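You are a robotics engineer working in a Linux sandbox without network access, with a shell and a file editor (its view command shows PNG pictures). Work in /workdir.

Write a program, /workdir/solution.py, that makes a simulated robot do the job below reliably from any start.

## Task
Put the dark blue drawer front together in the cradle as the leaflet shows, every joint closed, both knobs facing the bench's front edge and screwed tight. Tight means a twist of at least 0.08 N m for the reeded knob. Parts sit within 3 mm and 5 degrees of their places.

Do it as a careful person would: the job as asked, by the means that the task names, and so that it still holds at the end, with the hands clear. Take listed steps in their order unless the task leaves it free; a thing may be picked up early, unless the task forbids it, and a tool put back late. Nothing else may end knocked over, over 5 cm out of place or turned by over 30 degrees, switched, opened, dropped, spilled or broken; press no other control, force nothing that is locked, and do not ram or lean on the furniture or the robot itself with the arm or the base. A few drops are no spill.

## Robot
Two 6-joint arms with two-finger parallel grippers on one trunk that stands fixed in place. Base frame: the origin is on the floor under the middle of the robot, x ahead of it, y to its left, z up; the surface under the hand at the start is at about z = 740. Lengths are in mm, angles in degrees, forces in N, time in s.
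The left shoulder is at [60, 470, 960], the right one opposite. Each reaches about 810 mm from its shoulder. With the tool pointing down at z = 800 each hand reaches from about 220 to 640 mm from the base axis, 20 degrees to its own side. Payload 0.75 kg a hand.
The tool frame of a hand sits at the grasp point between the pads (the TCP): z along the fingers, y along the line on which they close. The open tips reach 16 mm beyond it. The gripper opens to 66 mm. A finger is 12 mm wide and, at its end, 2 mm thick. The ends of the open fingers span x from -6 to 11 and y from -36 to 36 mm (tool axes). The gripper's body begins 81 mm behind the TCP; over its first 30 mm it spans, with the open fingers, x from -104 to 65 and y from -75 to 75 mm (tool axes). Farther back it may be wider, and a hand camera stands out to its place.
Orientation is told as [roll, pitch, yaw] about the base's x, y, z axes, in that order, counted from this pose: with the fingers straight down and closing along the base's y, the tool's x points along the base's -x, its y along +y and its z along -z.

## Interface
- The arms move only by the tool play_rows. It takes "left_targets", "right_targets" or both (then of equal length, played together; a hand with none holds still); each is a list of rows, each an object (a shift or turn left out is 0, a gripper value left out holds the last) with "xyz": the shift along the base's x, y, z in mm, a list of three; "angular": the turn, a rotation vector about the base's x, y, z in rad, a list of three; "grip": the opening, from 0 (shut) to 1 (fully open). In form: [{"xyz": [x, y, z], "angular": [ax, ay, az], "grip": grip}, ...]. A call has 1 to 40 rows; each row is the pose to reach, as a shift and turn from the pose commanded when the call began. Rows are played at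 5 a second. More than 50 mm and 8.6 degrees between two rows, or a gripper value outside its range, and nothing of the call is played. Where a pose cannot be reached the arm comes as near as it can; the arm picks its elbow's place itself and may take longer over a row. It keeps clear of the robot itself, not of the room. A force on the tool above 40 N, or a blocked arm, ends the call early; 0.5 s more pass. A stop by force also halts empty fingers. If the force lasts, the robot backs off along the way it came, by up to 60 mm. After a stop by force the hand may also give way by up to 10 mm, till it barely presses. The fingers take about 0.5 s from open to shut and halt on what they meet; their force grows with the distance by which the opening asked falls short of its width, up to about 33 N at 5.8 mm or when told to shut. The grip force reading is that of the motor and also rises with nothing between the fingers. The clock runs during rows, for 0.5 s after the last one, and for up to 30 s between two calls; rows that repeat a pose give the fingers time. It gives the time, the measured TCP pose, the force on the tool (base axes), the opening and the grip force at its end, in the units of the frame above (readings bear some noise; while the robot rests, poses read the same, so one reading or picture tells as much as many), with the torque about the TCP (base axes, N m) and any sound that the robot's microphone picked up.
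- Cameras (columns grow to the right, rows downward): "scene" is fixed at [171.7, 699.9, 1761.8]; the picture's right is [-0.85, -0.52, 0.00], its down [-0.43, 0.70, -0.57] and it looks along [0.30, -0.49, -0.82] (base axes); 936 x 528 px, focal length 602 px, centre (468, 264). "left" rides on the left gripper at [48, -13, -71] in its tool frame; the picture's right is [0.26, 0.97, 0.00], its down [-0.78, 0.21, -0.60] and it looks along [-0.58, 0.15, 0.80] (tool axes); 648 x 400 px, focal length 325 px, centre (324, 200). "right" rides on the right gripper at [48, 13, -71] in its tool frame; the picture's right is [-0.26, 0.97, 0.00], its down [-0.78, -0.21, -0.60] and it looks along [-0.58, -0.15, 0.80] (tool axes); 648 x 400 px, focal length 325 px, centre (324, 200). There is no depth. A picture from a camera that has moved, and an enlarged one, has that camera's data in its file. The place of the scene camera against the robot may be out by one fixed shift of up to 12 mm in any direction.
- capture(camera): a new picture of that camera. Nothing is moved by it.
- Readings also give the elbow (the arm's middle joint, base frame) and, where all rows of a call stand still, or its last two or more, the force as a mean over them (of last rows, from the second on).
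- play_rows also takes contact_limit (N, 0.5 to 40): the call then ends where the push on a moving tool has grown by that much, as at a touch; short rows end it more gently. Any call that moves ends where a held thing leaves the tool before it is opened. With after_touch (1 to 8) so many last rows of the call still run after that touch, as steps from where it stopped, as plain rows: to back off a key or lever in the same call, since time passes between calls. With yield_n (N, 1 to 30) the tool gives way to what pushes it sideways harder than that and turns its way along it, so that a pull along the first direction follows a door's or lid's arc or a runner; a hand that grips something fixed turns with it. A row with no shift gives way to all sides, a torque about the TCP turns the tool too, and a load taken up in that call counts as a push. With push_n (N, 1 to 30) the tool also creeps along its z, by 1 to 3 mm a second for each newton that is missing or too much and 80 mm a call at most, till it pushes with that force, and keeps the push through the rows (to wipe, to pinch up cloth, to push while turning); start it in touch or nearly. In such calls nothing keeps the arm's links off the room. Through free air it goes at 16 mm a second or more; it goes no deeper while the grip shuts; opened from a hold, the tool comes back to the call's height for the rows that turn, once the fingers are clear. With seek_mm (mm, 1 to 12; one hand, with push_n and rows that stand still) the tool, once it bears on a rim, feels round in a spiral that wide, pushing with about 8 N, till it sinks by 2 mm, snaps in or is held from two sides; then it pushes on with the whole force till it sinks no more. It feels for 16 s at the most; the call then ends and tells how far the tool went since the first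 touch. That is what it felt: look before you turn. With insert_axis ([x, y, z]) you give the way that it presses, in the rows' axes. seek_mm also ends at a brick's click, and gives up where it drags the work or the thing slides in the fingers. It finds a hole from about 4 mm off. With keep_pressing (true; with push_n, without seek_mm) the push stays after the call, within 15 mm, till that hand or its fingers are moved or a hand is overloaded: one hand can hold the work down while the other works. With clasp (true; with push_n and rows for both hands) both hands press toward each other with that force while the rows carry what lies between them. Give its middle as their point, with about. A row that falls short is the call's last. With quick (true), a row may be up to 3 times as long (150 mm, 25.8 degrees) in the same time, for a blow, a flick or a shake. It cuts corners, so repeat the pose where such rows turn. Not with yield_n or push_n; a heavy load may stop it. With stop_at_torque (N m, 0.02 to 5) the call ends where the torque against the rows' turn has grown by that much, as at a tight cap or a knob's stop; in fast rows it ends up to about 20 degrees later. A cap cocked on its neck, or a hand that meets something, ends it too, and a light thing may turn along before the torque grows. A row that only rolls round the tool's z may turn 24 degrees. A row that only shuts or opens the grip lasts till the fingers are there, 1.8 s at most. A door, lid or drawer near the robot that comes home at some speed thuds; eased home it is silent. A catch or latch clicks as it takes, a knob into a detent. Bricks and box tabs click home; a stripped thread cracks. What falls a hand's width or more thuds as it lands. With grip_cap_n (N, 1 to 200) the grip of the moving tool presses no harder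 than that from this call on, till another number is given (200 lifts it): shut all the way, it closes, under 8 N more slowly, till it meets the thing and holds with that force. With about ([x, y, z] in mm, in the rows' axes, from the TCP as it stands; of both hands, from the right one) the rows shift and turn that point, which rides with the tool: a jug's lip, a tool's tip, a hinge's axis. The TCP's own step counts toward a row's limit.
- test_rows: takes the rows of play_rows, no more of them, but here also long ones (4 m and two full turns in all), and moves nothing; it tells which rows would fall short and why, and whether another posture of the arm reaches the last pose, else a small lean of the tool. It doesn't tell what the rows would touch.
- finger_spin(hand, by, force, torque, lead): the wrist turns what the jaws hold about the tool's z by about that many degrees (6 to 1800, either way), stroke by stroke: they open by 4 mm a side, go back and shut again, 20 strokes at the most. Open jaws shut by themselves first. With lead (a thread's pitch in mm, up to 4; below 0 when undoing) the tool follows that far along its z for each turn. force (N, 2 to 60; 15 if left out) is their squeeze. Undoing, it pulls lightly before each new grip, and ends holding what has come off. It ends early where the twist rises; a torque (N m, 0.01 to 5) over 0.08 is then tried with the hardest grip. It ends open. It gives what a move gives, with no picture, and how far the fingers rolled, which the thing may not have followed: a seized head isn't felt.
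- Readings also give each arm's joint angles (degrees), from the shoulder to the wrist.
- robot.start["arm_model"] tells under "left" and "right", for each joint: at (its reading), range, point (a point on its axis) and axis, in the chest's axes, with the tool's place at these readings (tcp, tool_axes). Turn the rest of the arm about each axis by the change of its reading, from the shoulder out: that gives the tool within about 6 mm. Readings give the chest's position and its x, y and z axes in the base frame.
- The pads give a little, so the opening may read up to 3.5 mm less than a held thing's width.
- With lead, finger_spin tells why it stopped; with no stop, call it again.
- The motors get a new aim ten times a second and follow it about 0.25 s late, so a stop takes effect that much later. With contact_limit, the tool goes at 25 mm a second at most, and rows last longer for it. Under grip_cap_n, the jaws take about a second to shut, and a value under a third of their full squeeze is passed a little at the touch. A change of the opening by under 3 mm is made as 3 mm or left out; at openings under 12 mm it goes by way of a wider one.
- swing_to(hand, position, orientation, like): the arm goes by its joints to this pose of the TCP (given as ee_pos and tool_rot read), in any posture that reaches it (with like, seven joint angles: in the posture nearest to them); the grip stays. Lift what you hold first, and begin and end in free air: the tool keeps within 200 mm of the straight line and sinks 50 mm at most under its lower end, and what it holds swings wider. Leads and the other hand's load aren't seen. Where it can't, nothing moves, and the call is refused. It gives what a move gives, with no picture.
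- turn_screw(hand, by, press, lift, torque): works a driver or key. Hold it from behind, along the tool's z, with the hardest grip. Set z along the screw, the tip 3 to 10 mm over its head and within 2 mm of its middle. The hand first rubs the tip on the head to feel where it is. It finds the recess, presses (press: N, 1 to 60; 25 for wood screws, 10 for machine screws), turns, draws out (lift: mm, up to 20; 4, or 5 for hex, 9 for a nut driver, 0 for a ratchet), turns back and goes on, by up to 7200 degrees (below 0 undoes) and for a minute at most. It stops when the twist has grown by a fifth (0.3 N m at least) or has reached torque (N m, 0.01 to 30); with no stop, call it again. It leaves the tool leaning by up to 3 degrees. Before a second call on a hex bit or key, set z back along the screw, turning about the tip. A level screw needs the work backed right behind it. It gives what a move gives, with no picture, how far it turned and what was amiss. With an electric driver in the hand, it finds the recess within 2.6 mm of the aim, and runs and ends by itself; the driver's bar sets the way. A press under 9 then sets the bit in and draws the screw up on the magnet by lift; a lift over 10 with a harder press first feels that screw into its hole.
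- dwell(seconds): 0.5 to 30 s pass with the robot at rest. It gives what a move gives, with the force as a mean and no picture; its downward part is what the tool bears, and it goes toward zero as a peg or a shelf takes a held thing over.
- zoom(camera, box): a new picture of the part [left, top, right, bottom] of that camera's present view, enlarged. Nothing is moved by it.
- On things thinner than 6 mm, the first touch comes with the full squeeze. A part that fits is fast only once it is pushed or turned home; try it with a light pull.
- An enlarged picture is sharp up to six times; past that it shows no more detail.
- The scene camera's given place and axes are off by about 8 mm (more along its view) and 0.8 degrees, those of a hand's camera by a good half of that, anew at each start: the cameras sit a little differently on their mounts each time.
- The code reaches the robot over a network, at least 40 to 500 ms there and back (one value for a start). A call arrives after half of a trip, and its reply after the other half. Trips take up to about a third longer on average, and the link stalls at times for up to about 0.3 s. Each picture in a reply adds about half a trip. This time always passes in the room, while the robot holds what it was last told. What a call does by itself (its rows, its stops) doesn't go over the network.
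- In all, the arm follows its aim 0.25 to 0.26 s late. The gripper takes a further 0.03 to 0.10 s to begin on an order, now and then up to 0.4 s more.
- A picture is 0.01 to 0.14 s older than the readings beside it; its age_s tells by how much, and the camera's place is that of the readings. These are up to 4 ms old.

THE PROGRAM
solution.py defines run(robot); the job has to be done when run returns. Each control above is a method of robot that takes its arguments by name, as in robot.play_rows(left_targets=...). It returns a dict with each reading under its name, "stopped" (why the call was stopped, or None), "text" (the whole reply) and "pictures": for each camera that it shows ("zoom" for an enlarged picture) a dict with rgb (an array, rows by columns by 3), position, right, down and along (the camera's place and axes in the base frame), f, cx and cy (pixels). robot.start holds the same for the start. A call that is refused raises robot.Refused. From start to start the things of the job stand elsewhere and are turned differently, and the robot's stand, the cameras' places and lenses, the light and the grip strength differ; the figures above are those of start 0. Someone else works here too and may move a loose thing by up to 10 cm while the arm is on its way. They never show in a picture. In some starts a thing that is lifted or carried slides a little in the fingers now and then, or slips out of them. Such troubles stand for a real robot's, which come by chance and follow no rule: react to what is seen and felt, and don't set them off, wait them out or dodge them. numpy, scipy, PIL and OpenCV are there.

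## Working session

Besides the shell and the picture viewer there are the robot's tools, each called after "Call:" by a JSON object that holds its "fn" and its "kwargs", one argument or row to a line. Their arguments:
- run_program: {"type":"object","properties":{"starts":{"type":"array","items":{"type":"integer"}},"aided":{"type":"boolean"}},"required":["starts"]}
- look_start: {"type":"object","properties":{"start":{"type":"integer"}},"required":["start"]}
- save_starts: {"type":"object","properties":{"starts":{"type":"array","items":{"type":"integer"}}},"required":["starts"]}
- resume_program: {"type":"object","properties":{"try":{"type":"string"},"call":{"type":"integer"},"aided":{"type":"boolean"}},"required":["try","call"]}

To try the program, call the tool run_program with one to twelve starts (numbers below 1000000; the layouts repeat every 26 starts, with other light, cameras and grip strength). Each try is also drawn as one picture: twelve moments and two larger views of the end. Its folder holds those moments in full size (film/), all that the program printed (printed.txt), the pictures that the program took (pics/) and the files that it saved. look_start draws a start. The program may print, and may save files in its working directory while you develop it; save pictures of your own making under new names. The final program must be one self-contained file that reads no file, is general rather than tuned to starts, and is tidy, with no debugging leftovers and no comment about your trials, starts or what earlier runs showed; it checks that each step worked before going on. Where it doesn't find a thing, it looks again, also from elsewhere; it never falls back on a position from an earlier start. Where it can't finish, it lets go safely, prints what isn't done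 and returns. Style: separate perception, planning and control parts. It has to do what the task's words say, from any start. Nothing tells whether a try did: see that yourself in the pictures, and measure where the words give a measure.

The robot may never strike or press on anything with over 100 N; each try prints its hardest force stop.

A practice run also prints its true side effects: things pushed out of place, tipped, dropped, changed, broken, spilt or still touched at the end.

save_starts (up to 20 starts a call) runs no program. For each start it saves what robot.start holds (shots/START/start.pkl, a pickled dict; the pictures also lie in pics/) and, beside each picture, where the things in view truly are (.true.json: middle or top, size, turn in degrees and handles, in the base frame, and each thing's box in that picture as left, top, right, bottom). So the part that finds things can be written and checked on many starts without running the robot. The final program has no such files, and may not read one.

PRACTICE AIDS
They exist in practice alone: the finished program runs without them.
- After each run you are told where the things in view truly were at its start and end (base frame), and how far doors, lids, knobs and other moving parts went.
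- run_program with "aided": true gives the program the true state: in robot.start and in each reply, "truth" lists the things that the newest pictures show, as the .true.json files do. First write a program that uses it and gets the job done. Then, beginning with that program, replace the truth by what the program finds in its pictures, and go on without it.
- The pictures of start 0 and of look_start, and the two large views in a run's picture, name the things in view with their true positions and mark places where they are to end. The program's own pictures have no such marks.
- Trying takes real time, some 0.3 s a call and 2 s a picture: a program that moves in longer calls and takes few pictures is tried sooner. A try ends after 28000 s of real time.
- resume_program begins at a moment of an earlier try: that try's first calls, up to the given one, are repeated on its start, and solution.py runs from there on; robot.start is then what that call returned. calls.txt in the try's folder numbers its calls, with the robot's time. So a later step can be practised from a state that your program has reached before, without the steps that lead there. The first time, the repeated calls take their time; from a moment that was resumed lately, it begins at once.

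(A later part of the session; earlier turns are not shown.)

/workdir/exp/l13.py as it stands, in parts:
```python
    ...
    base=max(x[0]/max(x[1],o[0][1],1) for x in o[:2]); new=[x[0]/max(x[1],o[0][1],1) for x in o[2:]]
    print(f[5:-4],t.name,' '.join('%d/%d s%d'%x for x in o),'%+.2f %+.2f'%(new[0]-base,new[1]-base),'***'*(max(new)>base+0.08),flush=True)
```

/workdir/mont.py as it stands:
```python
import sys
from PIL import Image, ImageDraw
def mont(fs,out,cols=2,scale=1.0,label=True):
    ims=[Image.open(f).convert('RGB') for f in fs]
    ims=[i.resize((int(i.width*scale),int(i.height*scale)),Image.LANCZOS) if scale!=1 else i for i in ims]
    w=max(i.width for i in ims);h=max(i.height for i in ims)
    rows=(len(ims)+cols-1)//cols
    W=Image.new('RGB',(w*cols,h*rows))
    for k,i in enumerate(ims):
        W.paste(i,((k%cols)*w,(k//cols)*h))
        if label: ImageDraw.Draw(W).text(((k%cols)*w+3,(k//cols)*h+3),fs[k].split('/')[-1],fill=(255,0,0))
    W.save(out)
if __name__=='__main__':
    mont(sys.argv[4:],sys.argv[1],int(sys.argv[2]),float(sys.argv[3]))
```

```bash
cd /workdir && sed -i 's/(max(new)>base+0.08)/int(max(new)>base+0.08)/' exp/l13.py; (timeout 500 python3 exp/l13.py 042 041 > /tmp/a.txt &  timeout 500 python3 exp/l13.py 040 039 037 > /tmp/b.txt; wait); wc -l /tmp/a.txt /tmp/b.txt; grep -h '\*\*\*' /tmp/a.txt /tmp/b.txt; grep 348 /tmp/a.txt | head -8
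```

```text
  164 /tmp/a.txt
  192 /tmp/b.txt
  356 total
041_start307/look0406 knob 49 83/104 s5 85/104 s5 98/104 s2 98/104 s1 +0.12 +0.12 ***
041_start308/look0254 panel 87 106/129 s14 91/130 s9 128/133 s2 128/133 s0 +0.14 +0.14 ***
041_start308/look0259 panel 87 103/133 s1 101/134 s2 124/134 s1 124/134 s0 +0.15 +0.15 ***
041_start308/look0262 panel 87 102/128 s1 102/129 s0 117/128 s2 118/126 s0 +0.12 +0.12 ***
041_start308/look0324 panel 18 24/42 s21 30/41 s2 32/37 s15 35/36 s26 +0.05 +0.12 ***
041_start308/look0371 rail 53 120/155 s8 108/125 s9 158/162 s47 159/162 s44 +0.20 +0.21 ***
041_start308/look0628 knob 51 74/88 s25 76/88 s4 85/86 s2 83/85 s2 +0.10 +0.08 ***
041_start309/look0402 rail 29 76/101 s9 81/102 s0 94/103 s7 93/103 s7 +0.12 +0.11 ***
041_start309/look0444 knob 50 78/91 s0 76/90 s0 86/90 s4 84/89 s5 +0.09 +0.07 ***
041_start311/look0260 panel 17 92/107 s3 92/106 s2 92/106 s0 106/112 s4 +0.00 +0.09 ***
041_start313/look0409 knob 39 74/94 s4 71/91 s4 90/95 s2 90/95 s2 +0.16 +0.16 ***
041_start313/look0412 knob 39 81/94 s7 79/92 s4 91/94 s1 90/94 s1 +0.11 +0.10 ***
041_start315/look0529 knob 22 72/90 s16 76/88 s17 84/90 s3 85/91 s3 +0.09 +0.09 ***
041_start321/look0334 rail 12 108/126 s5 109/127 s2 111/128 s2 127/129 s3 +0.01 +0.13 ***
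042_start342/look0210 panel 114 91/122 s6 78/124 s2 106/119 s5 115/119 s4 +0.12 +0.20 ***
042_start348/look0234 panel 10 77/113 s7 77/113 s5 86/92 s7 88/92 s2 +0.08 +0.10 ***
042_start348/look0237 panel 10 72/112 s2 72/112 s2 76/96 s12 88/92 s3 +0.04 +0.14 ***
042_start348/look0240 panel 10 67/109 s3 55/96 s5 92/96 s9 93/96 s2 +0.23 +0.24 ***
042_start348/look0249 panel 10 69/129 s10 83/127 s4 92/124 s5 95/124 s3 +0.07 +0.09 ***
042_start348/look0320 panel 10 67/100 s27 70/112 s45 70/99 s24 76/99 s22 +0.03 +0.09 ***
042_start348/look0546 knob 37 79/94 s3 79/94 s2 89/92 s3 88/90 s3 +0.11 +0.10 ***
042_start351/look0223 panel 45 129/150 s8 131/150 s11 147/149 s0 147/149 s0 +0.11 +0.11 ***
042_start353/look0372 rail 45 67/104 s15 66/96 s3 83/114 s14 83/121 s12 +0.08 +0.04 ***
042_start354/look0265 panel 52 42/71 s1 41/70 s0 48/71 s1 50/53 s41 +0.08 +0.11 ***
042_start355/look0381 knob 18 77/97 s9 72/96 s5 91/94 s5 91/94 s4 +0.14 +0.14 ***
042_start356/look0118 upright 12 78/111 s31 79/96 s5 89/103 s3 87/103 s2 +0.09 +0.07 ***
037_start242/look0402 knob 43 76/88 s6 75/88 s1 81/85 s6 84/85 s6 +0.06 +0.09 ***
037_start246/look0142 upright 44 73/95 s13 71/95 s2 84/91 s10 82/90 s6 +0.12 +0.09 ***
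037_start246/look0152 upright 44 71/96 s10 70/90 s1 82/96 s4 81/95 s4 +0.11 +0.10 ***
037_start246/look0230 panel 22 71/85 s19 72/86 s18 81/87 s2 88/94 s1 +0.09 +0.10 ***
037_start249/look0412 knob 56 79/95 s6 78/95 s7 90/95 s1 88/94 s1 +0.12 +0.09 ***
037_start249/look0424 knob 56 78/93 s4 81/95 s3 88/95 s1 90/96 s2 +0.07 +0.08 ***
037_start253/look0033 rail 40 66/92 s18 67/91 s8 82/97 s9 132/140 s13 +0.12 +0.21 ***
039_start235/look0432 knob 43 101/119 s6 98/119 s6 112/119 s1 113/119 s1 +0.09 +0.10 ***
039_start259/look0406 knob 33 87/102 s13 85/102 s6 97/98 s2 97/98 s2 +0.10 +0.10 ***
039_start259/look0460 knob 33 81/93 s6 81/93 s3 89/92 s2 91/92 s2 +0.09 +0.11 ***
039_start263/look0221 panel 10 96/112 s8 94/112 s8 108/111 s6 107/111 s2 +0.11 +0.10 ***
039_start268/look0400 knob 64 69/80 s11 68/81 s9 80/80 s3 80/80 s3 +0.14 +0.14 ***
039_start270/look0497 knob 37 75/93 s1 75/93 s1 83/88 s5 83/87 s5 +0.09 +0.09 ***
039_start275/look0036 rail 43 112/138 s3 62/89 s0 145/152 s7 145/152 s5 +0.14 +0.14 ***
039_start275/look0042 rail 43 117/151 s6 122/150 s6 145/150 s12 144/149 s8 +0.15 +0.15 ***
040_start288/look0463 knob 59 73/87 s8 72/86 s7 82/83 s4 80/81 s4 +0.10 +0.08 ***
040_start288/look0466 knob 59 69/88 s13 68/88 s8 83/86 s7 84/87 s5 +0.16 +0.17 ***
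040_start290/look0128 upright 42 100/121 s13 98/119 s2 115/121 s6 111/120 s5 +0.12 +0.09 ***
040_start290/look0638 knob 55 76/99 s10 80/101 s8 95/100 s2 95/100 s2 +0.16 +0.16 ***
040_start293/look0342 panel 48 17/25 s18 51/59 s8 25/25 s12 40/52 s6 +0.14 -0.10 ***
040_start300/look0127 upright 36 59/71 s3 59/73 s0 68/73 s2 68/74 s1 +0.10 +0.09 ***
040_start300/look0335 rail 8 69/79 s18 85/110 s17 114/117 s24 98/116 s11 +0.10 -0.03 ***
040_start301/look0336 rail 19 71/110 s17 85/109 s10 60/63 s2 102/106 s1 -0.23 +0.15 ***
040_start304/look0583 knob 53 80/95 s9 82/97 s7 94/98 s2 93/97 s2 +0.11 +0.11 ***
042_start348/look0230 panel 10 82/113 s18 80/112 s7 91/93 s5 91/93 s2 +0.08 +0.08 
042_start348/look0234 panel 10 77/113 s7 77/113 s5 86/92 s7 88/92 s2 +0.08 +0.10 ***
042_start348/look0237 panel 10 72/112 s2 72/112 s2 76/96 s12 88/92 s3 +0.04 +0.14 ***
042_start348/look0240 panel 10 67/109 s3 55/96 s5 92/96 s9 93/96 s2 +0.23 +0.24 ***
042_start348/look0249 panel 10 69/129 s10 83/127 s4 92/124 s5 95/124 s3 +0.07 +0.09 ***
042_start348/look0253 panel 10 66/128 s3 82/129 s1 80/126 s5 84/125 s4 -0.01 +0.02 
042_start348/look0258 panel 10 80/127 s1 80/126 s0 84/124 s2 84/124 s1 +0.03 +0.03 
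042_start348/look0261 panel 10 77/121 s1 78/123 s0 79/122 s0 78/122 s1 +0.01 +0.00 
```

```bash
cd /workdir && d=runs/042_start354; e=runs/040_start297; python3 mont.py /tmp/m.png 2 0.75 $d/look0260.jpg $d/look0265.jpg $d/look0268.jpg $d/look0274.jpg $e/look0066.jpg $e/look0070.jpg $e/look0226.jpg; awk -F'[][ ]' '$2>=56 && $2<=80' $e/log.txt | cut -c1-180;  awk -F'[][ ]' '$2>=266 && $2<=300' $d/log.txt | cut -c1-180
```

```text
[58 100]     look rail 45 d0.8/0.2 217/242 75/76   
[58 100]     lift -0.7..-0.1 aside 0.7 [ 0.5 -0.5 -0.4] rot [-0.1  0.2  0. ] lean -0.0 F 
[59 102] checkpoint
[59 102] PICK panel 48 left w5 at[-23.  -2.  -5.] z[0.8 0.2 0.6] x[ 0.6 -0.3 -0.7] cost 7.6 q [ 31.  51.  67.  32.  30. -48.] None
[62 112]     look panel 48 d0.6/0.2 15/21 72/72   
[64 115]     look panel 48 d0.8/0.1 9/22 84/84   
[68 121]     look panel 48 d1.2/0.3 17/20 87/87   
[68 121]   held w5 at[-24.  -2.  -4.] z[0.8 0.2 0.6] x[ 0.6 -0.3 -0.7] width 3.6
[68 121] LAY panel 48 [362.  593.4 744. ] cost 1.2
[70 137]     look panel 48 d12.7/83.6 55/62 5/66 47/64 56/73   
[70 137] SETBACK Setback('the panel is turned otherwise than it seemed to be') ['fill', 'clear_away', 'move_aside', 'lay_down', 'find', 'expect']
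[71 140] checkpoint
[71 140] LAY panel 48 [364.2 623.  744. ] cost 1.2
[73 145]     look panel 48 d0.4/0.1 28/35 52/71 54/72 60/76   
[75 148]     look panel 48 d0.1/0.0 40/47 58/84 59/84 62/88   
[80 155]     look panel 48 d3.9/3.7 83/92 53/70 54/70 58/72   
[266 377] checkpoint
[266 377] LAY panel 52 [ 526.7 -343.9  744. ] cost 5.8
[268 389]     look panel 52 d7.8/87.2 6/7 46/55 51/58 56/56   
[268 389] SETBACK Setback('the panel is turned otherwise than it seemed to be') ['deliver', 'move_aside', 'lay_down', 'find', 'expect']
[269 390] checkpoint
[269 390] PASS panel 52 w8 at[ -0.  -5. -47.] z[0.  0.3 0.9] x[ 0.   0.9 -0.3] cost 1.7 [399.8 -14.7 937.2]
[271 398]     look panel 52 d0.1/0.6 0/0 33/33   
[274 400]     look panel 52 d0.7/0.7 41/42 43/49 41/49 53/71   
[277 401]     look panel 52 d0.2/0.2 30/30 41/48 41/48 58/74   
[284 408]     look panel 52 d1.8/1.2 49/51 55/64 60/68   
[284 408]   held w8 at[ -0.  -4. -47.] z[0.  0.3 0.9] x[-0.   0.9 -0.3] width 7.2
[284 408] INSERT left panel left cost 0.2 q [ 29.  22.  62.  16.  85. 118.]
[286 418]     look panel 52 d1.8/0.9 81/85 34/34   
[288 425]     lift 140.4..140.5 aside 1.5 [  0.9  -0.8 140.4] rot [ 0.  -0.3 -0. ] lean -0.2 F [ 0. -1.  2.]
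[290 425]     look panel 52 d1.8/0.7 123/131 97/98   
[290 425]     lift 141.5..142.8 aside 2.6 [  1.5  -0.7 142.1] rot [ 0.5 -0.7 -0.3] lean -0.3 F [ 0. -1.  2.]
[293 428]     settle [ 0.9 -1.1  9.7] [ 0.4 -1.3  2.9] [ 0.2 -0.8 -0.4] [-0.2  0.2 -2.1] F [12. -7.  0.]
[293 428]     lift 130.1..130.7 aside 0.7 [ -0.4   0.1 130.4] rot [-0.2  0.3 -0. ] lean -0.3 F [12. -7.  0.]
[295 428]     look panel 52 d0.4/0.1 118/138 101/106   
[295 428]     lift 129.8..130.0 aside 1.2 [ -1.1  -0.4 129.9] rot [-0.1 -0.1  0.1] lean -0.0 F [12. -7.  0.]
[298 430]     settle [-1.1 -0.3 -2.6] [-0.5  1.2  0.7] [-1.3 -0.1  0.7] [-0.   0.2 -0.1] F [-13.   6.  -6.]
[298 430]     lift 132.4..132.5 aside 0.4 [  0.1   0.2 132.4] rot [ 0.  -0.1  0.2] lean -0.0 F [-13.   6.  -6.]
[300 430]     look panel 52 d0.1/0.1 119/137 107/108   
[300 430]     lift 132.4..132.6 aside 0.7 [  0.1   0.2 132.5] rot [ 0.1 -0.3  0.2] lean 0.2 F [-13.   6.  -6.]
[300 430]   STEP left panel 129 [0. 0. 0.]Traceback (most recent call last):
  File "/workdir/mont.py", line 14, in <module>
    mont(sys.argv[4:],sys.argv[1],int(sys.argv[2]),float(sys.argv[3]))
    ~~~~^^^^^^^^^^^^^^^^^^^^^^^^^^^^^^^^^^^^^^^^^^^^^^^^^^^^^^^^^^^^^^
  File "/workdir/mont.py", line 4, in mont
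    ims=[Image.open(f).convert('RGB') for f in fs]
         ~~~~~~~~~~^^^
    fp = builtins.open(filename, "rb")
FileNotFoundError: [Errno 2] No such file or directory: 'runs/040_start297/look0066.jpg'
```

View /tmp/m.png

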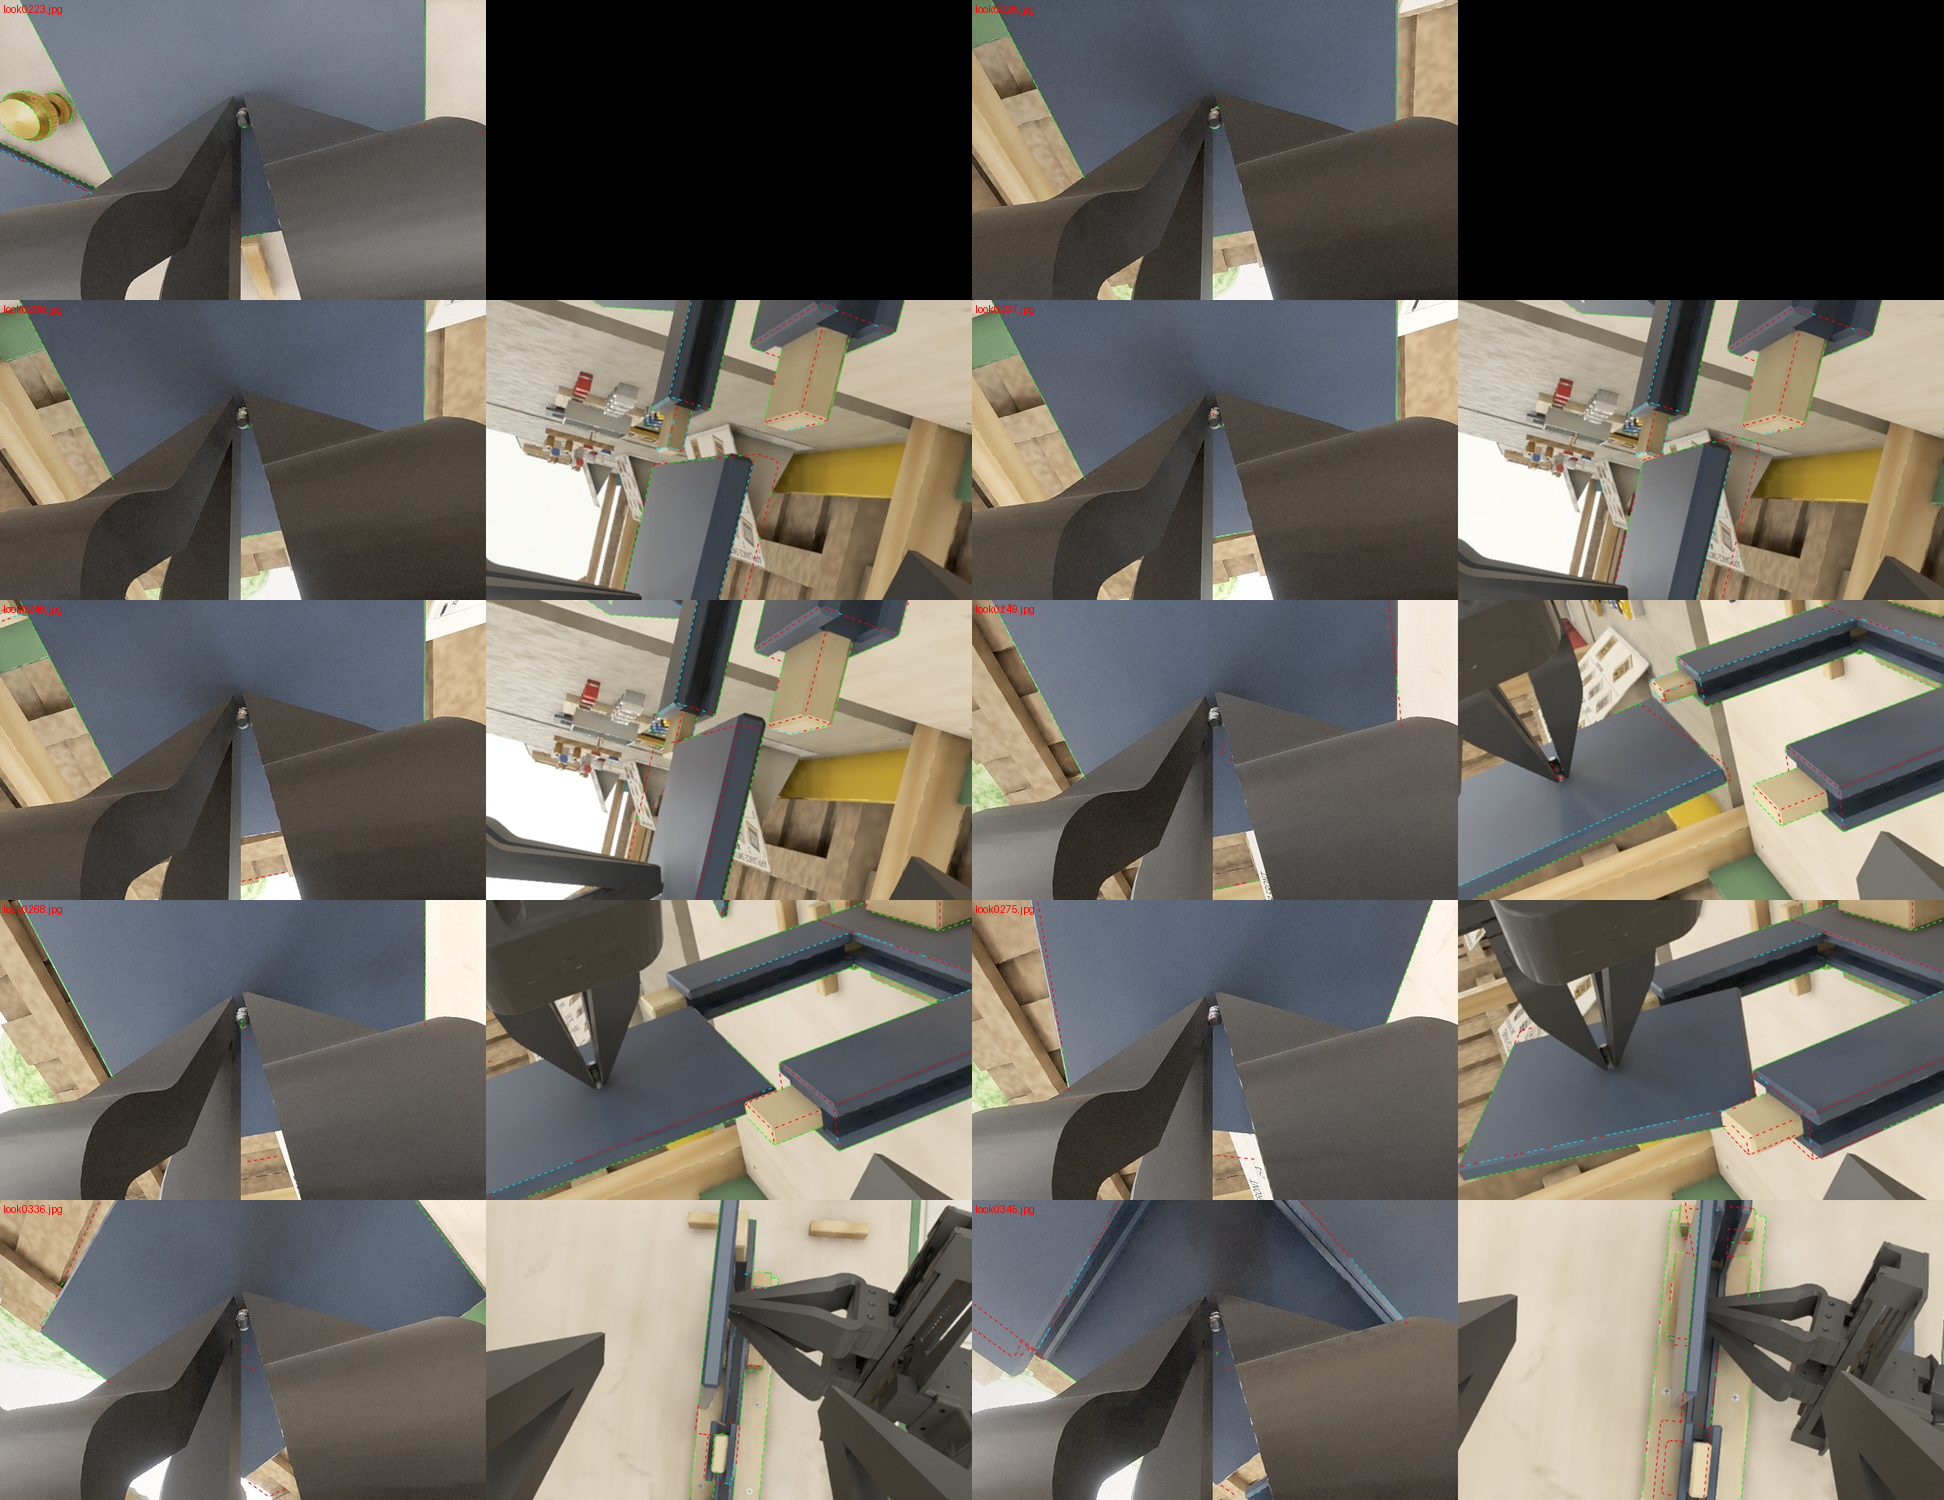

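```bash
cd /workdir; ls; ls dev dev_041; wc -l dev/*.py; cat b.sh
```

```text
b.sh
br.sh
dev
dev_018
dev_019
dev_020
dev_022
dev_026
dev_028
dev_029
dev_030
dev_031
dev_033
dev_036
dev_039
dev_040
dev_041
exp
lg.sh
mont.py
pics
reg.sh
runs
shots
solution.py
start0
dev:
a_geom.py
b_parts.py
c_edges.py
d_belief.py
e_search.py
f_scene.py
g_plan.py
h_drive.py
i_hands.py
j_skills.py
k_job.py
y_debug.py
z_run.py

dev_041:
a_geom.py
b_parts.py
c_edges.py
d_belief.py
e_search.py
f_scene.py
g_plan.py
h_drive.py
i_hands.py
j_skills.py
k_job.py
solution_final.py
y_debug.py
z_run.py
   265 dev/a_geom.py
   129 dev/b_parts.py
   192 dev/c_edges.py
   303 dev/d_belief.py
   194 dev/e_search.py
   560 dev/f_scene.py
   695 dev/g_plan.py
   160 dev/h_drive.py
   246 dev/i_hands.py
   428 dev/j_skills.py
   208 dev/k_job.py
   191 dev/y_debug.py
     8 dev/z_run.py
  3579 total
#!/bin/bash
cat "$@" > /workdir/solution.py
```

```bash
cd /workdir; ./b.sh dev/[a-k]_*.py; python3 exp/names.py; cmp solution.py dev_041/solution_final.py && echo same; cat dev/f_scene.py
```

```text
used once: ['BORDER_CONSTANT', 'OPENBLAS_NUM_THREADS', 'BORDER_REPLICATE']
no such method: []
long lines 0 lines 3380
same


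# ======================================================================================
# Perception: the scene as it is known
# ======================================================================================


class Thing:
    """A thing of the job. It lies loose, is held by a hand, or is placed in the cradle."""

    def __init__(self, name, family, kind):
        self.name, self.family, self.kind, self.frame = name, family, kind, Frame(name)
        self.holder, self.grasp, self.placed = None, None, False
        self.grooves, self.identified = {}, family in ("cradle", "knob")


class Scene:
    """The things, the arms' true postures and the cameras' true places."""

    NUMBERS = {"rail": 2, "panel": 2, "upright": 3, "cradle": 1, "knob": 2}
    SCENE_CAMERA, HAND_CAMERA = spread(0.8, (10, 10, 16)), spread(0.4, (2.8, 2.8, 4.5))
    PROOF = {"rail": 0.65, "panel": 0.65, "upright": 0.65, "cradle": 0.65, "knob": 0.52}

    def __init__(self, start):
        self.belief, self.things, self.fallen = Belief(), [], set()
        self.names, self.balances = itertools.count(), {}
        self.tools, self.opening, self.q = {}, {}, {}
        for hand in SIDE:
            self.belief.put(hand, np.zeros(13), ToolFrame.ERRORS)
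            self.belief.put(hand + " play", np.zeros(6), ToolFrame.PLAY)
            self.belief.put(hand + " camera", nominal_mount(hand), self.HAND_CAMERA)
            self.tools[hand] = ToolFrame(hand, hand + " play", joint_angles(hand, tool_reading(start, hand)), 0)
        self.belief.put("scene camera", camera_reading(start["pictures"]["scene"]), self.SCENE_CAMERA)

    def read(self, q, opening):
        """Takes in the arms' readings."""
        self.opening = dict(opening)
        for hand, tool in self.tools.items():
            travel = np.abs(q[hand] - tool.q)
            if travel.max() > 0.2 * DEG:
                self.belief.fade(tool.play, np.exp(-travel / (8 * DEG) - travel.max()), ToolFrame.PLAY)
                self.belief.loosen(hand, 0.02 * np.sqrt(min(travel.max(), 1)) * ToolFrame.ERRORS)
            tool.q, tool.torques = q[hand], Posture(hand, q[hand]).weight_torques(*self.load(hand))

    def recentre(self):
        """Shifts all that is believed so that the shoulders are, on average, where they are read.

        Pictures tell only where things stand against each other, so the whole can drift.
        """
        values = self.belief.values
        drift = np.mean([values[hand][10:] for hand in SIDE], 0) * (1, 1, 0)
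        for hand in SIDE:
            values[hand] = values[hand] - np.r_[np.zeros(10), drift]
        for name in ["scene camera"] + [thing.name for thing in self.things if thing.frame.parent is None]:
            values[name] = shifted(values[name], -drift)

    @property
    def cradle(self):
        return next((thing for thing in self.things if thing.kind is CRADLE), None)

    def held(self, hand):
        return next((thing for thing in self.things if thing.holder == hand), None)

    def load(self, hand):
        thing = self.held(hand)
        return (thing.kind.mass, self.belief.values[thing.name][:3, 3]) if thing else (0.0, np.zeros(3))

    def pose(self, thing):
        return self.belief.pose(thing.frame)

    def tool(self, hand):
        return self.belief.pose(self.tools[hand])

    def camera(self, name):
        return Frame(name + " camera", self.tools.get(name))

    def readings_for(self, hand, tool):
        """The joint readings at which the tool truly has this pose; None if it is out of reach."""
        q = joint_angles(hand, shifted(tool, -self.belief.values[hand][10:]))
        if q is None:
            return None
        return q - self.tools[hand].slack(self.belief.values, Posture(hand, q).weight_torques(*self.load(hand)))

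    def loose(self, family=None):
        return [t for t in self.things if not (t.placed or t.holder) and family in (None, t.family)]

    def missing(self):
        return [family for family, number in self.NUMBERS.items()
                if sum(thing.family == family for thing in self.things) < number]

    def add(self, family, kind, T, sigma):
        thing = Thing(f"{family} {next(self.names)}", family, kind)
        self.belief.put(thing.name, T, sigma)
        self.things.append(thing)
        return thing

    def remove(self, thing):
        """Forgets a thing, and whatever sits on it."""
        for child in [t for t in self.things if t.frame.parent is thing.frame]:
            self.remove(child)
        if thing.holder or thing.placed:
            self.fallen.add(thing.family)
        self.things.remove(thing)
        self.belief.drop(thing.name)

    def turn(self, thing, by):
        """Gives a held thing other axes, in which it looks the same."""
        self.belief.turn(thing.name, by)
        thing.grasp = thing.grasp.turned(inverse(by))

    def attach(self, thing, parent, T, sigma):
        thing.frame.parent = parent
        self.belief.put(thing.name, T, sigma)

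    def hold(self, hand, thing, grasp):
        """Notes that a hand has shut on a thing, which squares it and centres it between the pads."""
        T = self.belief.relative(thing.frame, self.tools[hand])[0]
        closing, spot = T[:3, :3] @ grasp.tool[:3, 1], apply(T, grasp.tool[:3, 3])
        if thing.kind is KNOB or grasp.swivels:
            closing, spot = unit(EY - T[1, 0] * T[:3, 0]), apply(T, grasp.tool[0, 3] * EX)
        square = rotation(cross(closing, EY))
        T = pose(square @ T[:3, :3], square @ (T[:3, 3] - spot) + spot * (1, 0, 1))
        thing.holder, thing.grasp, thing.placed = hand, grasp, False
        self.attach(thing, self.tools[hand], T, spread((1.2, 1.5, 1.2), (1.5, 0.8, 1.5), T[:3, :3].T))

    def let_go(self, thing):
        """Notes that a thing now rests on the bench."""
        thing.holder = thing.grasp = None
        self.attach(thing, None, self.pose(thing), spread(1, 1.2))

    def seat(self, thing, base, offset):
        """Notes that a thing now sits in its joint on another, though perhaps not quite home."""
        thing.holder, thing.grasp, thing.placed = None, None, True
        self.attach(thing, base.frame, offset, spread(0.6, (0.5, 0.7, 2.5)))

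    def frame_parts(self):
        """The rail that sits in the cradle, followed by the parts that sit on it."""
        rails = [t for t in self.things if t.placed and t.frame.parent is self.cradle.frame]
        return rails + [t for t in self.things if any(t.frame.parent is rail.frame for rail in rails)]

    def sway(self, touched=True):
        """Notes that the front may have leant over in its cradle, and its parts a little in their joints.

        Till the top rail is on, it stands up again by itself when it isn't touched.
        """
        def lean(things, degrees, height):
            twist, values = degrees * DEG * np.r_[EY, cross(height * EZ, EY)], self.belief.values
            self.belief.loosen_together({t.name: np.linalg.solve(twists(values[t.name]), twist) for t in things})

        if not self.frame_parts():
            return
        rail, *parts = self.frame_parts()
        closed = any(part.kind is RAIL for part in parts)
        play = 0.25 if closed else 0.6
        lean([rail], 1.2 if touched and not closed else 3.0, PLATE + 10)
        if not closed:
            self.belief.observe(rail.frame, self.cradle.frame, self._flat(rail),
                                spread((200, 1.3 if touched else 0.35, 200), 200))
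        for group in [parts] + [[part] for part in parts]:
            lean(group, 0.6 * play, RAIL_HEIGHT / 2 - 5)
        for part in parts:
            self.belief.loosen(part.name, play * spread((0, 0.3, 0.5), (0.6, 0, 0)))
            self.belief.observe(part.frame, rail.frame, self._flat(part),
                                play * spread((200, 1.5, 1.5), (2.5, 200, 200)))

    def _flat(self, part):
        """The pose of a part of the front on its base, if it lay exactly in the plane of that base."""
        T = self.belief.values[part.name]
        return pose(rotation(cross(T[:3, 0] * T[0, 0], EX)) @ T[:3, :3], T[:3, 3] * (0, 1, 1))

    def _doubt_lean(self, views):
        """Takes a front that seems to lean to stand upright after all, if some views bear that out better."""
        parts, leaning = self.frame_parts(), self.belief.state()
        if parts and abs(self.belief.values[parts[0].name][0, 2]) > 2.5 * DEG:
            found = self.fit(views, self.things).total()[0]
            self.belief.values.update({part.name: self._flat(part) for part in parts})
            if self.fit(views, self.things).total()[0] <= 1.03 * found:
                self.belief.restore(leaning)

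    # Views

    def robot_bodies(self, tools):
        bodies = []
        for hand, tool in tools.items():
            posture = Posture(hand, tool.q)
            bodies += [(Fixed(pose(None, side * self.opening[hand] / 2 * EY), tool), shape)
                       for side, shape in FINGERS.items()]
            bodies += [(tool, HAND_BODY), (Fixed(posture.fore_frame), FOREARM_BODY),
                       (Fixed(posture.upper_frame), UPPER_ARM_BODY)]
        return bodies + [(None, ROBOT_BASE), (None, BENCH_TOP)]

    def view(self, camera, raw, zoomed=False, lasting=False):
        """A view of a new picture. A lasting one stays valid when the arms have moved on."""
        picture = Picture(raw, self.balances.get(camera) if zoomed else None)
        self.balances[camera] = picture.balance
        tools = self.tools
        if lasting:
            tools = {hand: ToolFrame(hand, tool.play, tool.q, tool.torques) for hand, tool in tools.items()}
            if camera in tools:
                tools[camera].play = f"past play {next(self.names)}"
                self.belief.put(tools[camera].play, np.zeros(6), ToolFrame.PLAY)
        return View(picture, Frame(camera + " camera", tools.get(camera)), self.robot_bodies(tools))

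    def forget_views(self):
        for name in [name for name in self.belief.values if name.startswith("past play")]:
            self.belief.drop(name)

    def bodies(self):
        return [(thing.frame, thing.kind.shape) for thing in self.things]

    def fit(self, views, things, sweep=True):
        bodies = self.bodies()
        return Fit(self.belief, [view.with_bodies(bodies) for view in views], [t.frame for t in things]).run(sweep)

    def place_camera(self, hand, views):
        """Finds where a hand's camera truly sits, from the fingers that it sees; False if they don't fit well.

        A fit may take the rim of a finger's hollow for its outline, so that with the starkest outline counts.
        """
        name, results = hand + " camera", []
        views = [view for view in views if view.camera.name == name]
        fingers = [frame for view in views for frame, shape in view.bodies
                   if shape in FINGERS.values() and frame.parent is view.camera.parent]
        for aside, ahead in itertools.product((0, 6 * EX, -6 * EX, 6 * EY, -6 * EY), (0, 10 * EZ, -10 * EZ)):
            self.belief.values[name] = nominal_mount(hand) @ pose(None, aside + ahead)
            for scale in (1.0, 0.3):
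                self.belief.put(name, self.belief.values[name], scale * self.HAND_CAMERA)
                fit = Fit(self.belief, views, fingers, 12).run()
                fit.accept()
            self.belief.loosen(name, spread(0.1, 0.3))
            results.append((sum(edges.contrast() for edges in fit.edges), fit.total(), self.belief.state()))
        _, (found, expected), state = max(results, key=lambda result: result[0])
        self.belief.restore(state)
        return found > 0.75 * expected

    def track(self, views, watched):
        """Takes in some views; returns those of the watched things that they don't show where they should be."""
        self._doubt_lean(views)
        rest = [thing for thing in self.things if thing not in watched]
        fit = self._lock_on(views, rest)
        found, expected = fit.total()
        if found >= 0.5 * expected:
            fit.accept()
            for thing in [thing for thing in self.loose() if thing in rest]:
                share, count = fit.support(thing.frame)
                if share < 0.25 and 20 < count < found and not self._follow(views, thing):
                    self.remove(thing)
        return [thing for thing in watched if not self._follow(views, thing)]

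    def _lock_on(self, views, things):
        """Fits some things to some views. An arm's errors are doubted anew if the placed things then fit far better."""
        def tally(fit):
            return sum((fit.counts[thing.frame] for thing in things if thing.placed), np.zeros(2))

        fit = self.fit(views, things)
        for hand in [view.camera.parent.hand for view in views if view.camera.parent]:
            (found, expected), before = tally(fit), self.belief.state()
            many = 1.15 * found + 12
            if many < expected:
                self.belief.loosen(hand, 0.5 * ToolFrame.ERRORS)
                again = self.fit(views, things)
                if tally(again)[0] > many:
                    fit = again
                else:
                    self.belief.restore(before)
        return fit

    def _follow(self, views, thing):
        """Finds a thing again that may have slid a little, slid by more, or been turned."""
        before, usual = self.belief.state(), None
        best = (0.35 if thing.holder else 0.5, None)
        for start, size, handicap, enough in list(self._guesses(thing)):
            if best[0] > enough:
                break
            self.belief.values[thing.name] = before[0][thing.name] @ start
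            self.belief.loosen(thing.name, self._slide_doubt(thing, size))
            fit = self.fit(views, [thing])
            found, expected = fit.counts[thing.frame]
            usual = expected if usual is None else usual
            score = found / max(expected, usual, 1) - handicap * (1 + 30 / (found + 10))
            score -= np.clip(0.003 * (fit.surprise() - 20), 0, 0.12)
            if usual <= 8:
                score = bool(thing.holder or thing.placed) - handicap
            if score > best[0]:
                fit.accept()
                best = (score, self.belief.state())
            self.belief.restore(before)
        self.belief.restore(best[1] or before)
        return bool(best[1])

    def _guesses(self, thing):
        """Where a thing may be: a move in its axes, a doubt, a handicap, and the score that makes it needless."""
        yield np.eye(4), 0.4, 0, 1
        yield np.eye(4), 5, 0.045, 0.93
        if thing.kind is PANEL and not thing.identified and (not thing.holder or thing.grasp.swivels):
            yield pose(rot_x(np.pi / 2)), 5, 0.06, 0.91
        if thing.kind is KNOB and thing in self.loose():
            T = self.pose(thing)
            yield from ((inverse(T) @ there, 4, 0.07 + 0.03 * propped(there), 0.78) for there in tumbled(KNOB, T))
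            return
        pivots = [pose(R) for R in (rot_z(np.pi / 2), np.eye(3), rot_x(np.pi / 2))]
        if thing.holder:
            pivots = [inverse(self.belief.values[thing.name]) @ PAD_SPOT] + pivots[:thing.grasp.swivels]
        angles = (15, -15, 30, -30, 45, -45, 60, -60)
        for angle, pivot in itertools.product(angles if thing.holder else angles[:2], pivots):
            yield pivot @ pose(rot_y(angle * DEG)) @ inverse(pivot), 5, 0.15, 0.6

    def _slide_doubt(self, thing, size):
        if not thing.holder:
            turn, shift = (0.4, 0.4, 1), 1
            if thing.kind is KNOB and not thing.placed:
                turn, shift = (2.5, (1, 1, 0.5)) if propped(self.pose(thing)) else ((0.2, 0.2, 2), (1, 1, 0.2))
            return size * spread(turn, shift, self.pose(thing)[:3, :3].T)
        axes = self.belief.values[thing.name][:3, :3].T
        root = spread((0.3 * size, size, 0.3 * size), (size, 0.2 * size, size), axes)
        rocks = thing.kind is KNOB
        return np.c_[root, spread(size * np.array([2 * thing.grasp.swivels, rocks, rocks]), 0)]

    # Telling parts apart

    @staticmethod
    def narrow_face(thing, side):
        """A narrow long face of a rail or upright: its normal and a grid of points across and along it."""
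        normal, along = (side * EZ, 130 * EY) if thing.family == "rail" else (side * EY, 40 * EZ)
        return normal, 22.5 * normal + np.arange(-8, 9)[:, None, None] * EX + np.linspace(-1, 1, 15)[:, None] * along

    def read_grooves(self, view, thing):
        """Notes for each narrow face that the view shows well whether it has the dark stripe of a groove."""
        T, camera = self.pose(thing), self.belief.pose(view.camera)
        placed = [(self.belief.pose(frame), shape) for frame, shape in self.bodies() + view.bodies]
        for side in (-1, 1):
            normal, points = self.narrow_face(thing, side)
            pixels, depth = view.picture.pixels(camera, apply(T, points))
            lips = pixels[[0, -1]].reshape(-1, 2)
            met = first_hits(camera[:3, 3], view.picture.rays(camera, lips), placed)[0]
            shown = ((np.abs(met - depth[[0, -1]].ravel()) < 2) & view.picture.shows(lips, 2)).reshape(2, -1).all(0)
            sight = apply(inverse(T), camera[:3, 3]) - points[8]
            shown &= np.abs(sight[:, 0]) < 1.6 * sight @ normal
            shown &= np.linalg.norm(pixels[0] - pixels[-1], axis=1) > 11
            if shown.sum() >= 4:
                profile = view.picture.read(pixels[:, shown])[..., 0].mean(1)
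                dip = min(profile[k] / min(profile[1:k].max(), profile[k + 1:-1].max()) for k in range(4, 13))
                thing.grooves.setdefault(side, []).append(dip)

    def grooved(self, thing, side):
        """Whether a narrow face has a groove; None if that isn't known."""
        dip = np.median(thing.grooves.get(side, [0.6]))
        return None if 0.5 < dip < 0.7 else bool(dip < 0.6)

    def identify(self):
        """Settles each rail's and upright's kind and which way round it lies; returns the faces still to be seen."""
        unseen = []
        for thing in self.loose("rail") + self.loose("upright"):
            faces = {side: self.grooved(thing, side) for side in (-1, 1)}
            kinds = [t.kind for t in self.things if t.family == "upright" and t is not thing and t.identified]
            one_groove = thing.family == "rail" or MUNTIN in kinds or False in faces.values()
            if thing.identified:
                continue
            if thing.family == "upright" and (all(faces.values()) or kinds.count(STILE) == 2):
                thing.kind, thing.identified = MUNTIN, True
            elif one_groove and faces[-1] != faces[1]:
                thing.kind, thing.identified = RAIL if thing.family == "rail" else STILE, True
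                if faces[-1] or faces[1] is False:
                    self.belief.turn(thing.name, HALF_TURN_X)
            else:
                unseen += [(thing, side) for side in (-1, 1) if faces[side] is None or faces[-1] is faces[1] is False]
                continue
            return self.identify()
        return unseen

    # Finding things

    def bench_map(self, views):
        sights = []
        for view in views:
            camera = self.belief.pose(view.camera)
            placed = [(self.belief.pose(frame), shape) for frame, shape in view.bodies + self.bodies()
                      if shape is not BENCH_TOP and shape is not CRADLE.shape]
            sights.append((view.picture, camera, silhouette(view.picture, camera, placed)))
        return BenchMap(sights)

    def relax(self, share):
        """Forgets a share of what is known of the cameras and of where things are."""
        for hand in SIDE:
            self.belief.loosen(hand, share * ToolFrame.ERRORS)
        self.belief.loosen("scene camera", share * self.SCENE_CAMERA)
        for thing in self.things:
            if thing.frame.parent is None:
                self.belief.loosen(thing.name, share * self._rest_doubt(thing.family, self.pose(thing), 5, 12))

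    def align(self, view):
        """Corrects a camera's pose by the things known so far; False if it belies them, None if it shows too little."""
        fit = self.fit([view], self.things)
        found, expected = fit.total()
        if found < max(0.65 * expected, 25):
            return None if expected < 40 else False
        fit.accept()
        self.relax(0.1)
        return True

    def survey(self, views):
        """Finds what is missing; returns the views that agree. In an empty scene each camera leads till all do."""
        if self.things:
            self._doubt_lean(views)
            return self._take_in(views, "scene")
        start, results = self.belief.state(), []
        for lead in ("scene", *SIDE):
            self.things = []
            self.belief.restore(start)
            tied = self._take_in(views if lead == "scene" else views[::-1], lead)
            totals = [self.fit([view], self.things, False).total() for view in views]
            agreement = min((found / expected for found, expected in totals if expected > 120), default=0)
            results.append((agreement - 0.03 * len(self.missing()), tied, self.things, self.belief.state()))
            if agreement > 0.85:
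                break
        _, tied, self.things, state = max(results, key=lambda result: result[0])
        self.belief.restore(state)
        return tied

    def _take_in(self, views, lead):
        """Takes in each view once known things tie it to the others, or else on trust, the lead camera's first."""
        tied, rest = [], sorted(views, key=lambda view: view.camera.name != lead + " camera")
        while rest:
            verdicts = {view: self.align(view) for view in rest}
            blank = [view for view in rest if verdicts[view] is None]
            fresh = [view for view in rest if verdicts[view]] or blank[:1 if self.missing() else None]
            if not fresh:
                break
            tied, rest = tied + fresh, [view for view in rest if view not in fresh]
            self._refit(tied)
            self.discover(tied if self.things else fresh)
        self._refit(tied)
        if self.missing():
            self.discover(tied, thorough=True)
            self._refit(tied)
        self._review(tied)
        return tied

    def start_over(self):
        """Forgets the loose things, an empty cradle, and what they have taught about the cameras."""
        for thing in self.loose():
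            self.remove(thing)
        if self.things == [self.cradle]:
            self.remove(self.cradle)
        self.relax(1.0)

    def _review(self, views):
        """Seeks anew each part that the views bear out poorly; it stays as it was unless it then fits better.

        A placed part has to be found elsewhere for that.
        """
        fit = self.fit(views, self.things, False)
        for thing in [thing for thing in self.things if thing.kind is not CRADLE and not thing.holder]:
            share, count = fit.support(thing.frame)
            enough = 0.4 if thing.placed else self.PROOF[thing.family] + 0.25
            if thing in self.things and count > 10 and share < enough:
                things, state, T = list(self.things), self.belief.state(), self.pose(thing)
                self.remove(thing)
                self._refit(views)
                self.discover(views, thorough=thing.placed or thing.family in self.fallen)
                again = self._refit(views)
                shares = [again.support(t.frame)[0] for t in self.loose(thing.family)
                          if t not in things and not (thing.placed and gap(self.pose(t), T)[0] < 15)]
                if max(shares, default=0) < share + 0.05:
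                    self.things = things
                    self.belief.restore(state)

    def _refit(self, views):
        """Fits everything anew to some views, and forgets the loose things that they don't bear out."""
        self.relax(0.5 * bool(self.things))
        fit = self.fit(views, self.things, False)
        wide = Fit(self.belief, fit.views, fit.wanted).reach_out().run(False)
        fit = max(fit, wide, key=lambda fit: fit.total()[0])
        fit.accept()
        for thing in self.loose():
            share, count = fit.support(thing.frame)
            belied = share < self.PROOF[thing.family] + 0.05 and count > 8
            if belied or not self._on_bench(thing.kind, self.pose(thing)):
                self.remove(thing)
        return fit

    def discover(self, views, thorough=False):
        """Looks for all missing things in some views, the large ones first; if thorough, also for tumbled ones."""
        for family in self.missing():
            while family in self.missing():
                best = (self.PROOF[family], None)
                for kind, T, slant in self._candidates(self.bench_map(views), family, thorough):
                    for turn in (0, np.pi / 2) if kind is PANEL else (0,):
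                        tried = self._try(views, family, kind, T @ pose(rot_x(turn)), slant)
                        best = max(best, tried, key=lambda result: result[0])
                    if best[0] > 0.93:
                        break
                if best[1] is None:
                    break
                self._adopt(views[0].camera, family, *best[1:])

    def _candidates(self, bench, family, thorough):
        """Kinds and poses that a missing thing may have, the likeliest first, each with the doubt of its slant."""
        matches = sorted(((score, pattern.kind, T) for pattern in PATTERNS[family]
                          for score, T in bench.match(pattern, 3) if score > pattern.least),
                         key=lambda match: -match[0])
        yield from ((kind, T, 0) for _, kind, T in matches)
        for slant in [1] * (family == "knob" and family in self.fallen) + [5] * (thorough and family != "cradle"):
            yield from ((kind, there, slant) for _, kind, T in matches[:3] for there in tumbled(kind, T)
                        if slant > 1 or not propped(there))

    @staticmethod
    def _rest_doubt(family, T, turn, shift, slant=0):
        tilt, up = np.maximum({"panel": (5, 6), "cradle": (0.02, 0.05)}.get(family, (0.5, 0.5)), slant)
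        return spread((tilt, tilt, turn), (shift, shift, up), T[:3, :3].T)

    def _try(self, views, family, kind, T, slant):
        """How well a thing fits the views when it lies about like this: a score, its kind, pose and doubt."""
        before = self.belief.state()
        self.belief.cov *= 0.02
        turn = 10 if kind is KNOB else 2.5 + slant / 2
        thing = self.add(family, kind, T, self._rest_doubt(family, T, turn, 3.5 + slant / 3, slant))
        fit = self.fit(views, [thing]).run(False)
        fit.accept()
        share, count = fit.support(thing.frame)
        T, doubt = self.pose(thing), np.linalg.cholesky(self.belief.doubt(thing.frame))
        self.things.remove(thing)
        self.belief.restore(before)
        sunk = max(BENCH_Z - 3 - apply(T, kind.shape.points)[:, 2].min(), 0)
        score = share * count / (count + 2) - (0.03 + 0.03 * (family not in self.fallen) + 0.01 * sunk) * np.sqrt(slant)
        possible = self._on_bench(kind, T) and (kind is CRADLE or not self._occupied(kind, T))
        return score * possible, kind, T, doubt

    def _adopt(self, camera, family, kind, T, doubt):
        """Takes in a new thing, whose pose is known as that camera sees it."""
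        thing = self.add(family, kind, T, self._rest_doubt(family, T, 15, 80))
        thing.placed = kind is CRADLE
        self.belief.observe(thing.frame, camera, inverse(self.belief.pose(camera)) @ T,
                            np.c_[2 * doubt, spread((3, 3, 0), (0, 0, 30), T[:3, :3].T)])
        self._lay_flat(thing)

    @staticmethod
    def _on_bench(kind, T):
        return apply(T, kind.probes)[:, 0].mean() > BENCH_FRONT - 3

    def _occupied(self, kind, T):
        """Whether a part at this pose would have its core in another one, or reach well into the cradle."""
        def inside(points, thing, blocks, depth):
            points = apply(inverse(self.pose(thing)) @ T, points)
            return any((np.abs(points - centre) < half - depth).all(1).any() for centre, half in blocks)

        core = (kind.probes + kind.blocks[0][0]) / 2
        return any(inside(kind.probes, thing, CRADLE.blocks, 5) if thing.kind is CRADLE
                   else inside(core, thing, thing.kind.blocks[:1], 0) for thing in self.things)

    def _lay_flat(self, thing):
        """Takes a part that lies nearly flat on the bench to lie exactly so."""
        T = self.pose(thing)
        up = np.round(T[2, :3])
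        if T[2, :3] @ up > np.cos(1.5 * DEG) and np.abs(up).sum() == 1:
            flat = pose(rotation(cross(T[:3, :3] @ up, EZ)) @ T[:3, :3], T[:3, 3])
            height = apply(flat, thing.kind.probes)[:, 2].min() - BENCH_Z
            if abs(height) < 2.5:
                self.belief.observe(thing.frame, None, shifted(flat, -height * EZ),
                                    spread((0.2, 0.2, 40), (50, 50, 0.3), T[:3, :3].T))
```

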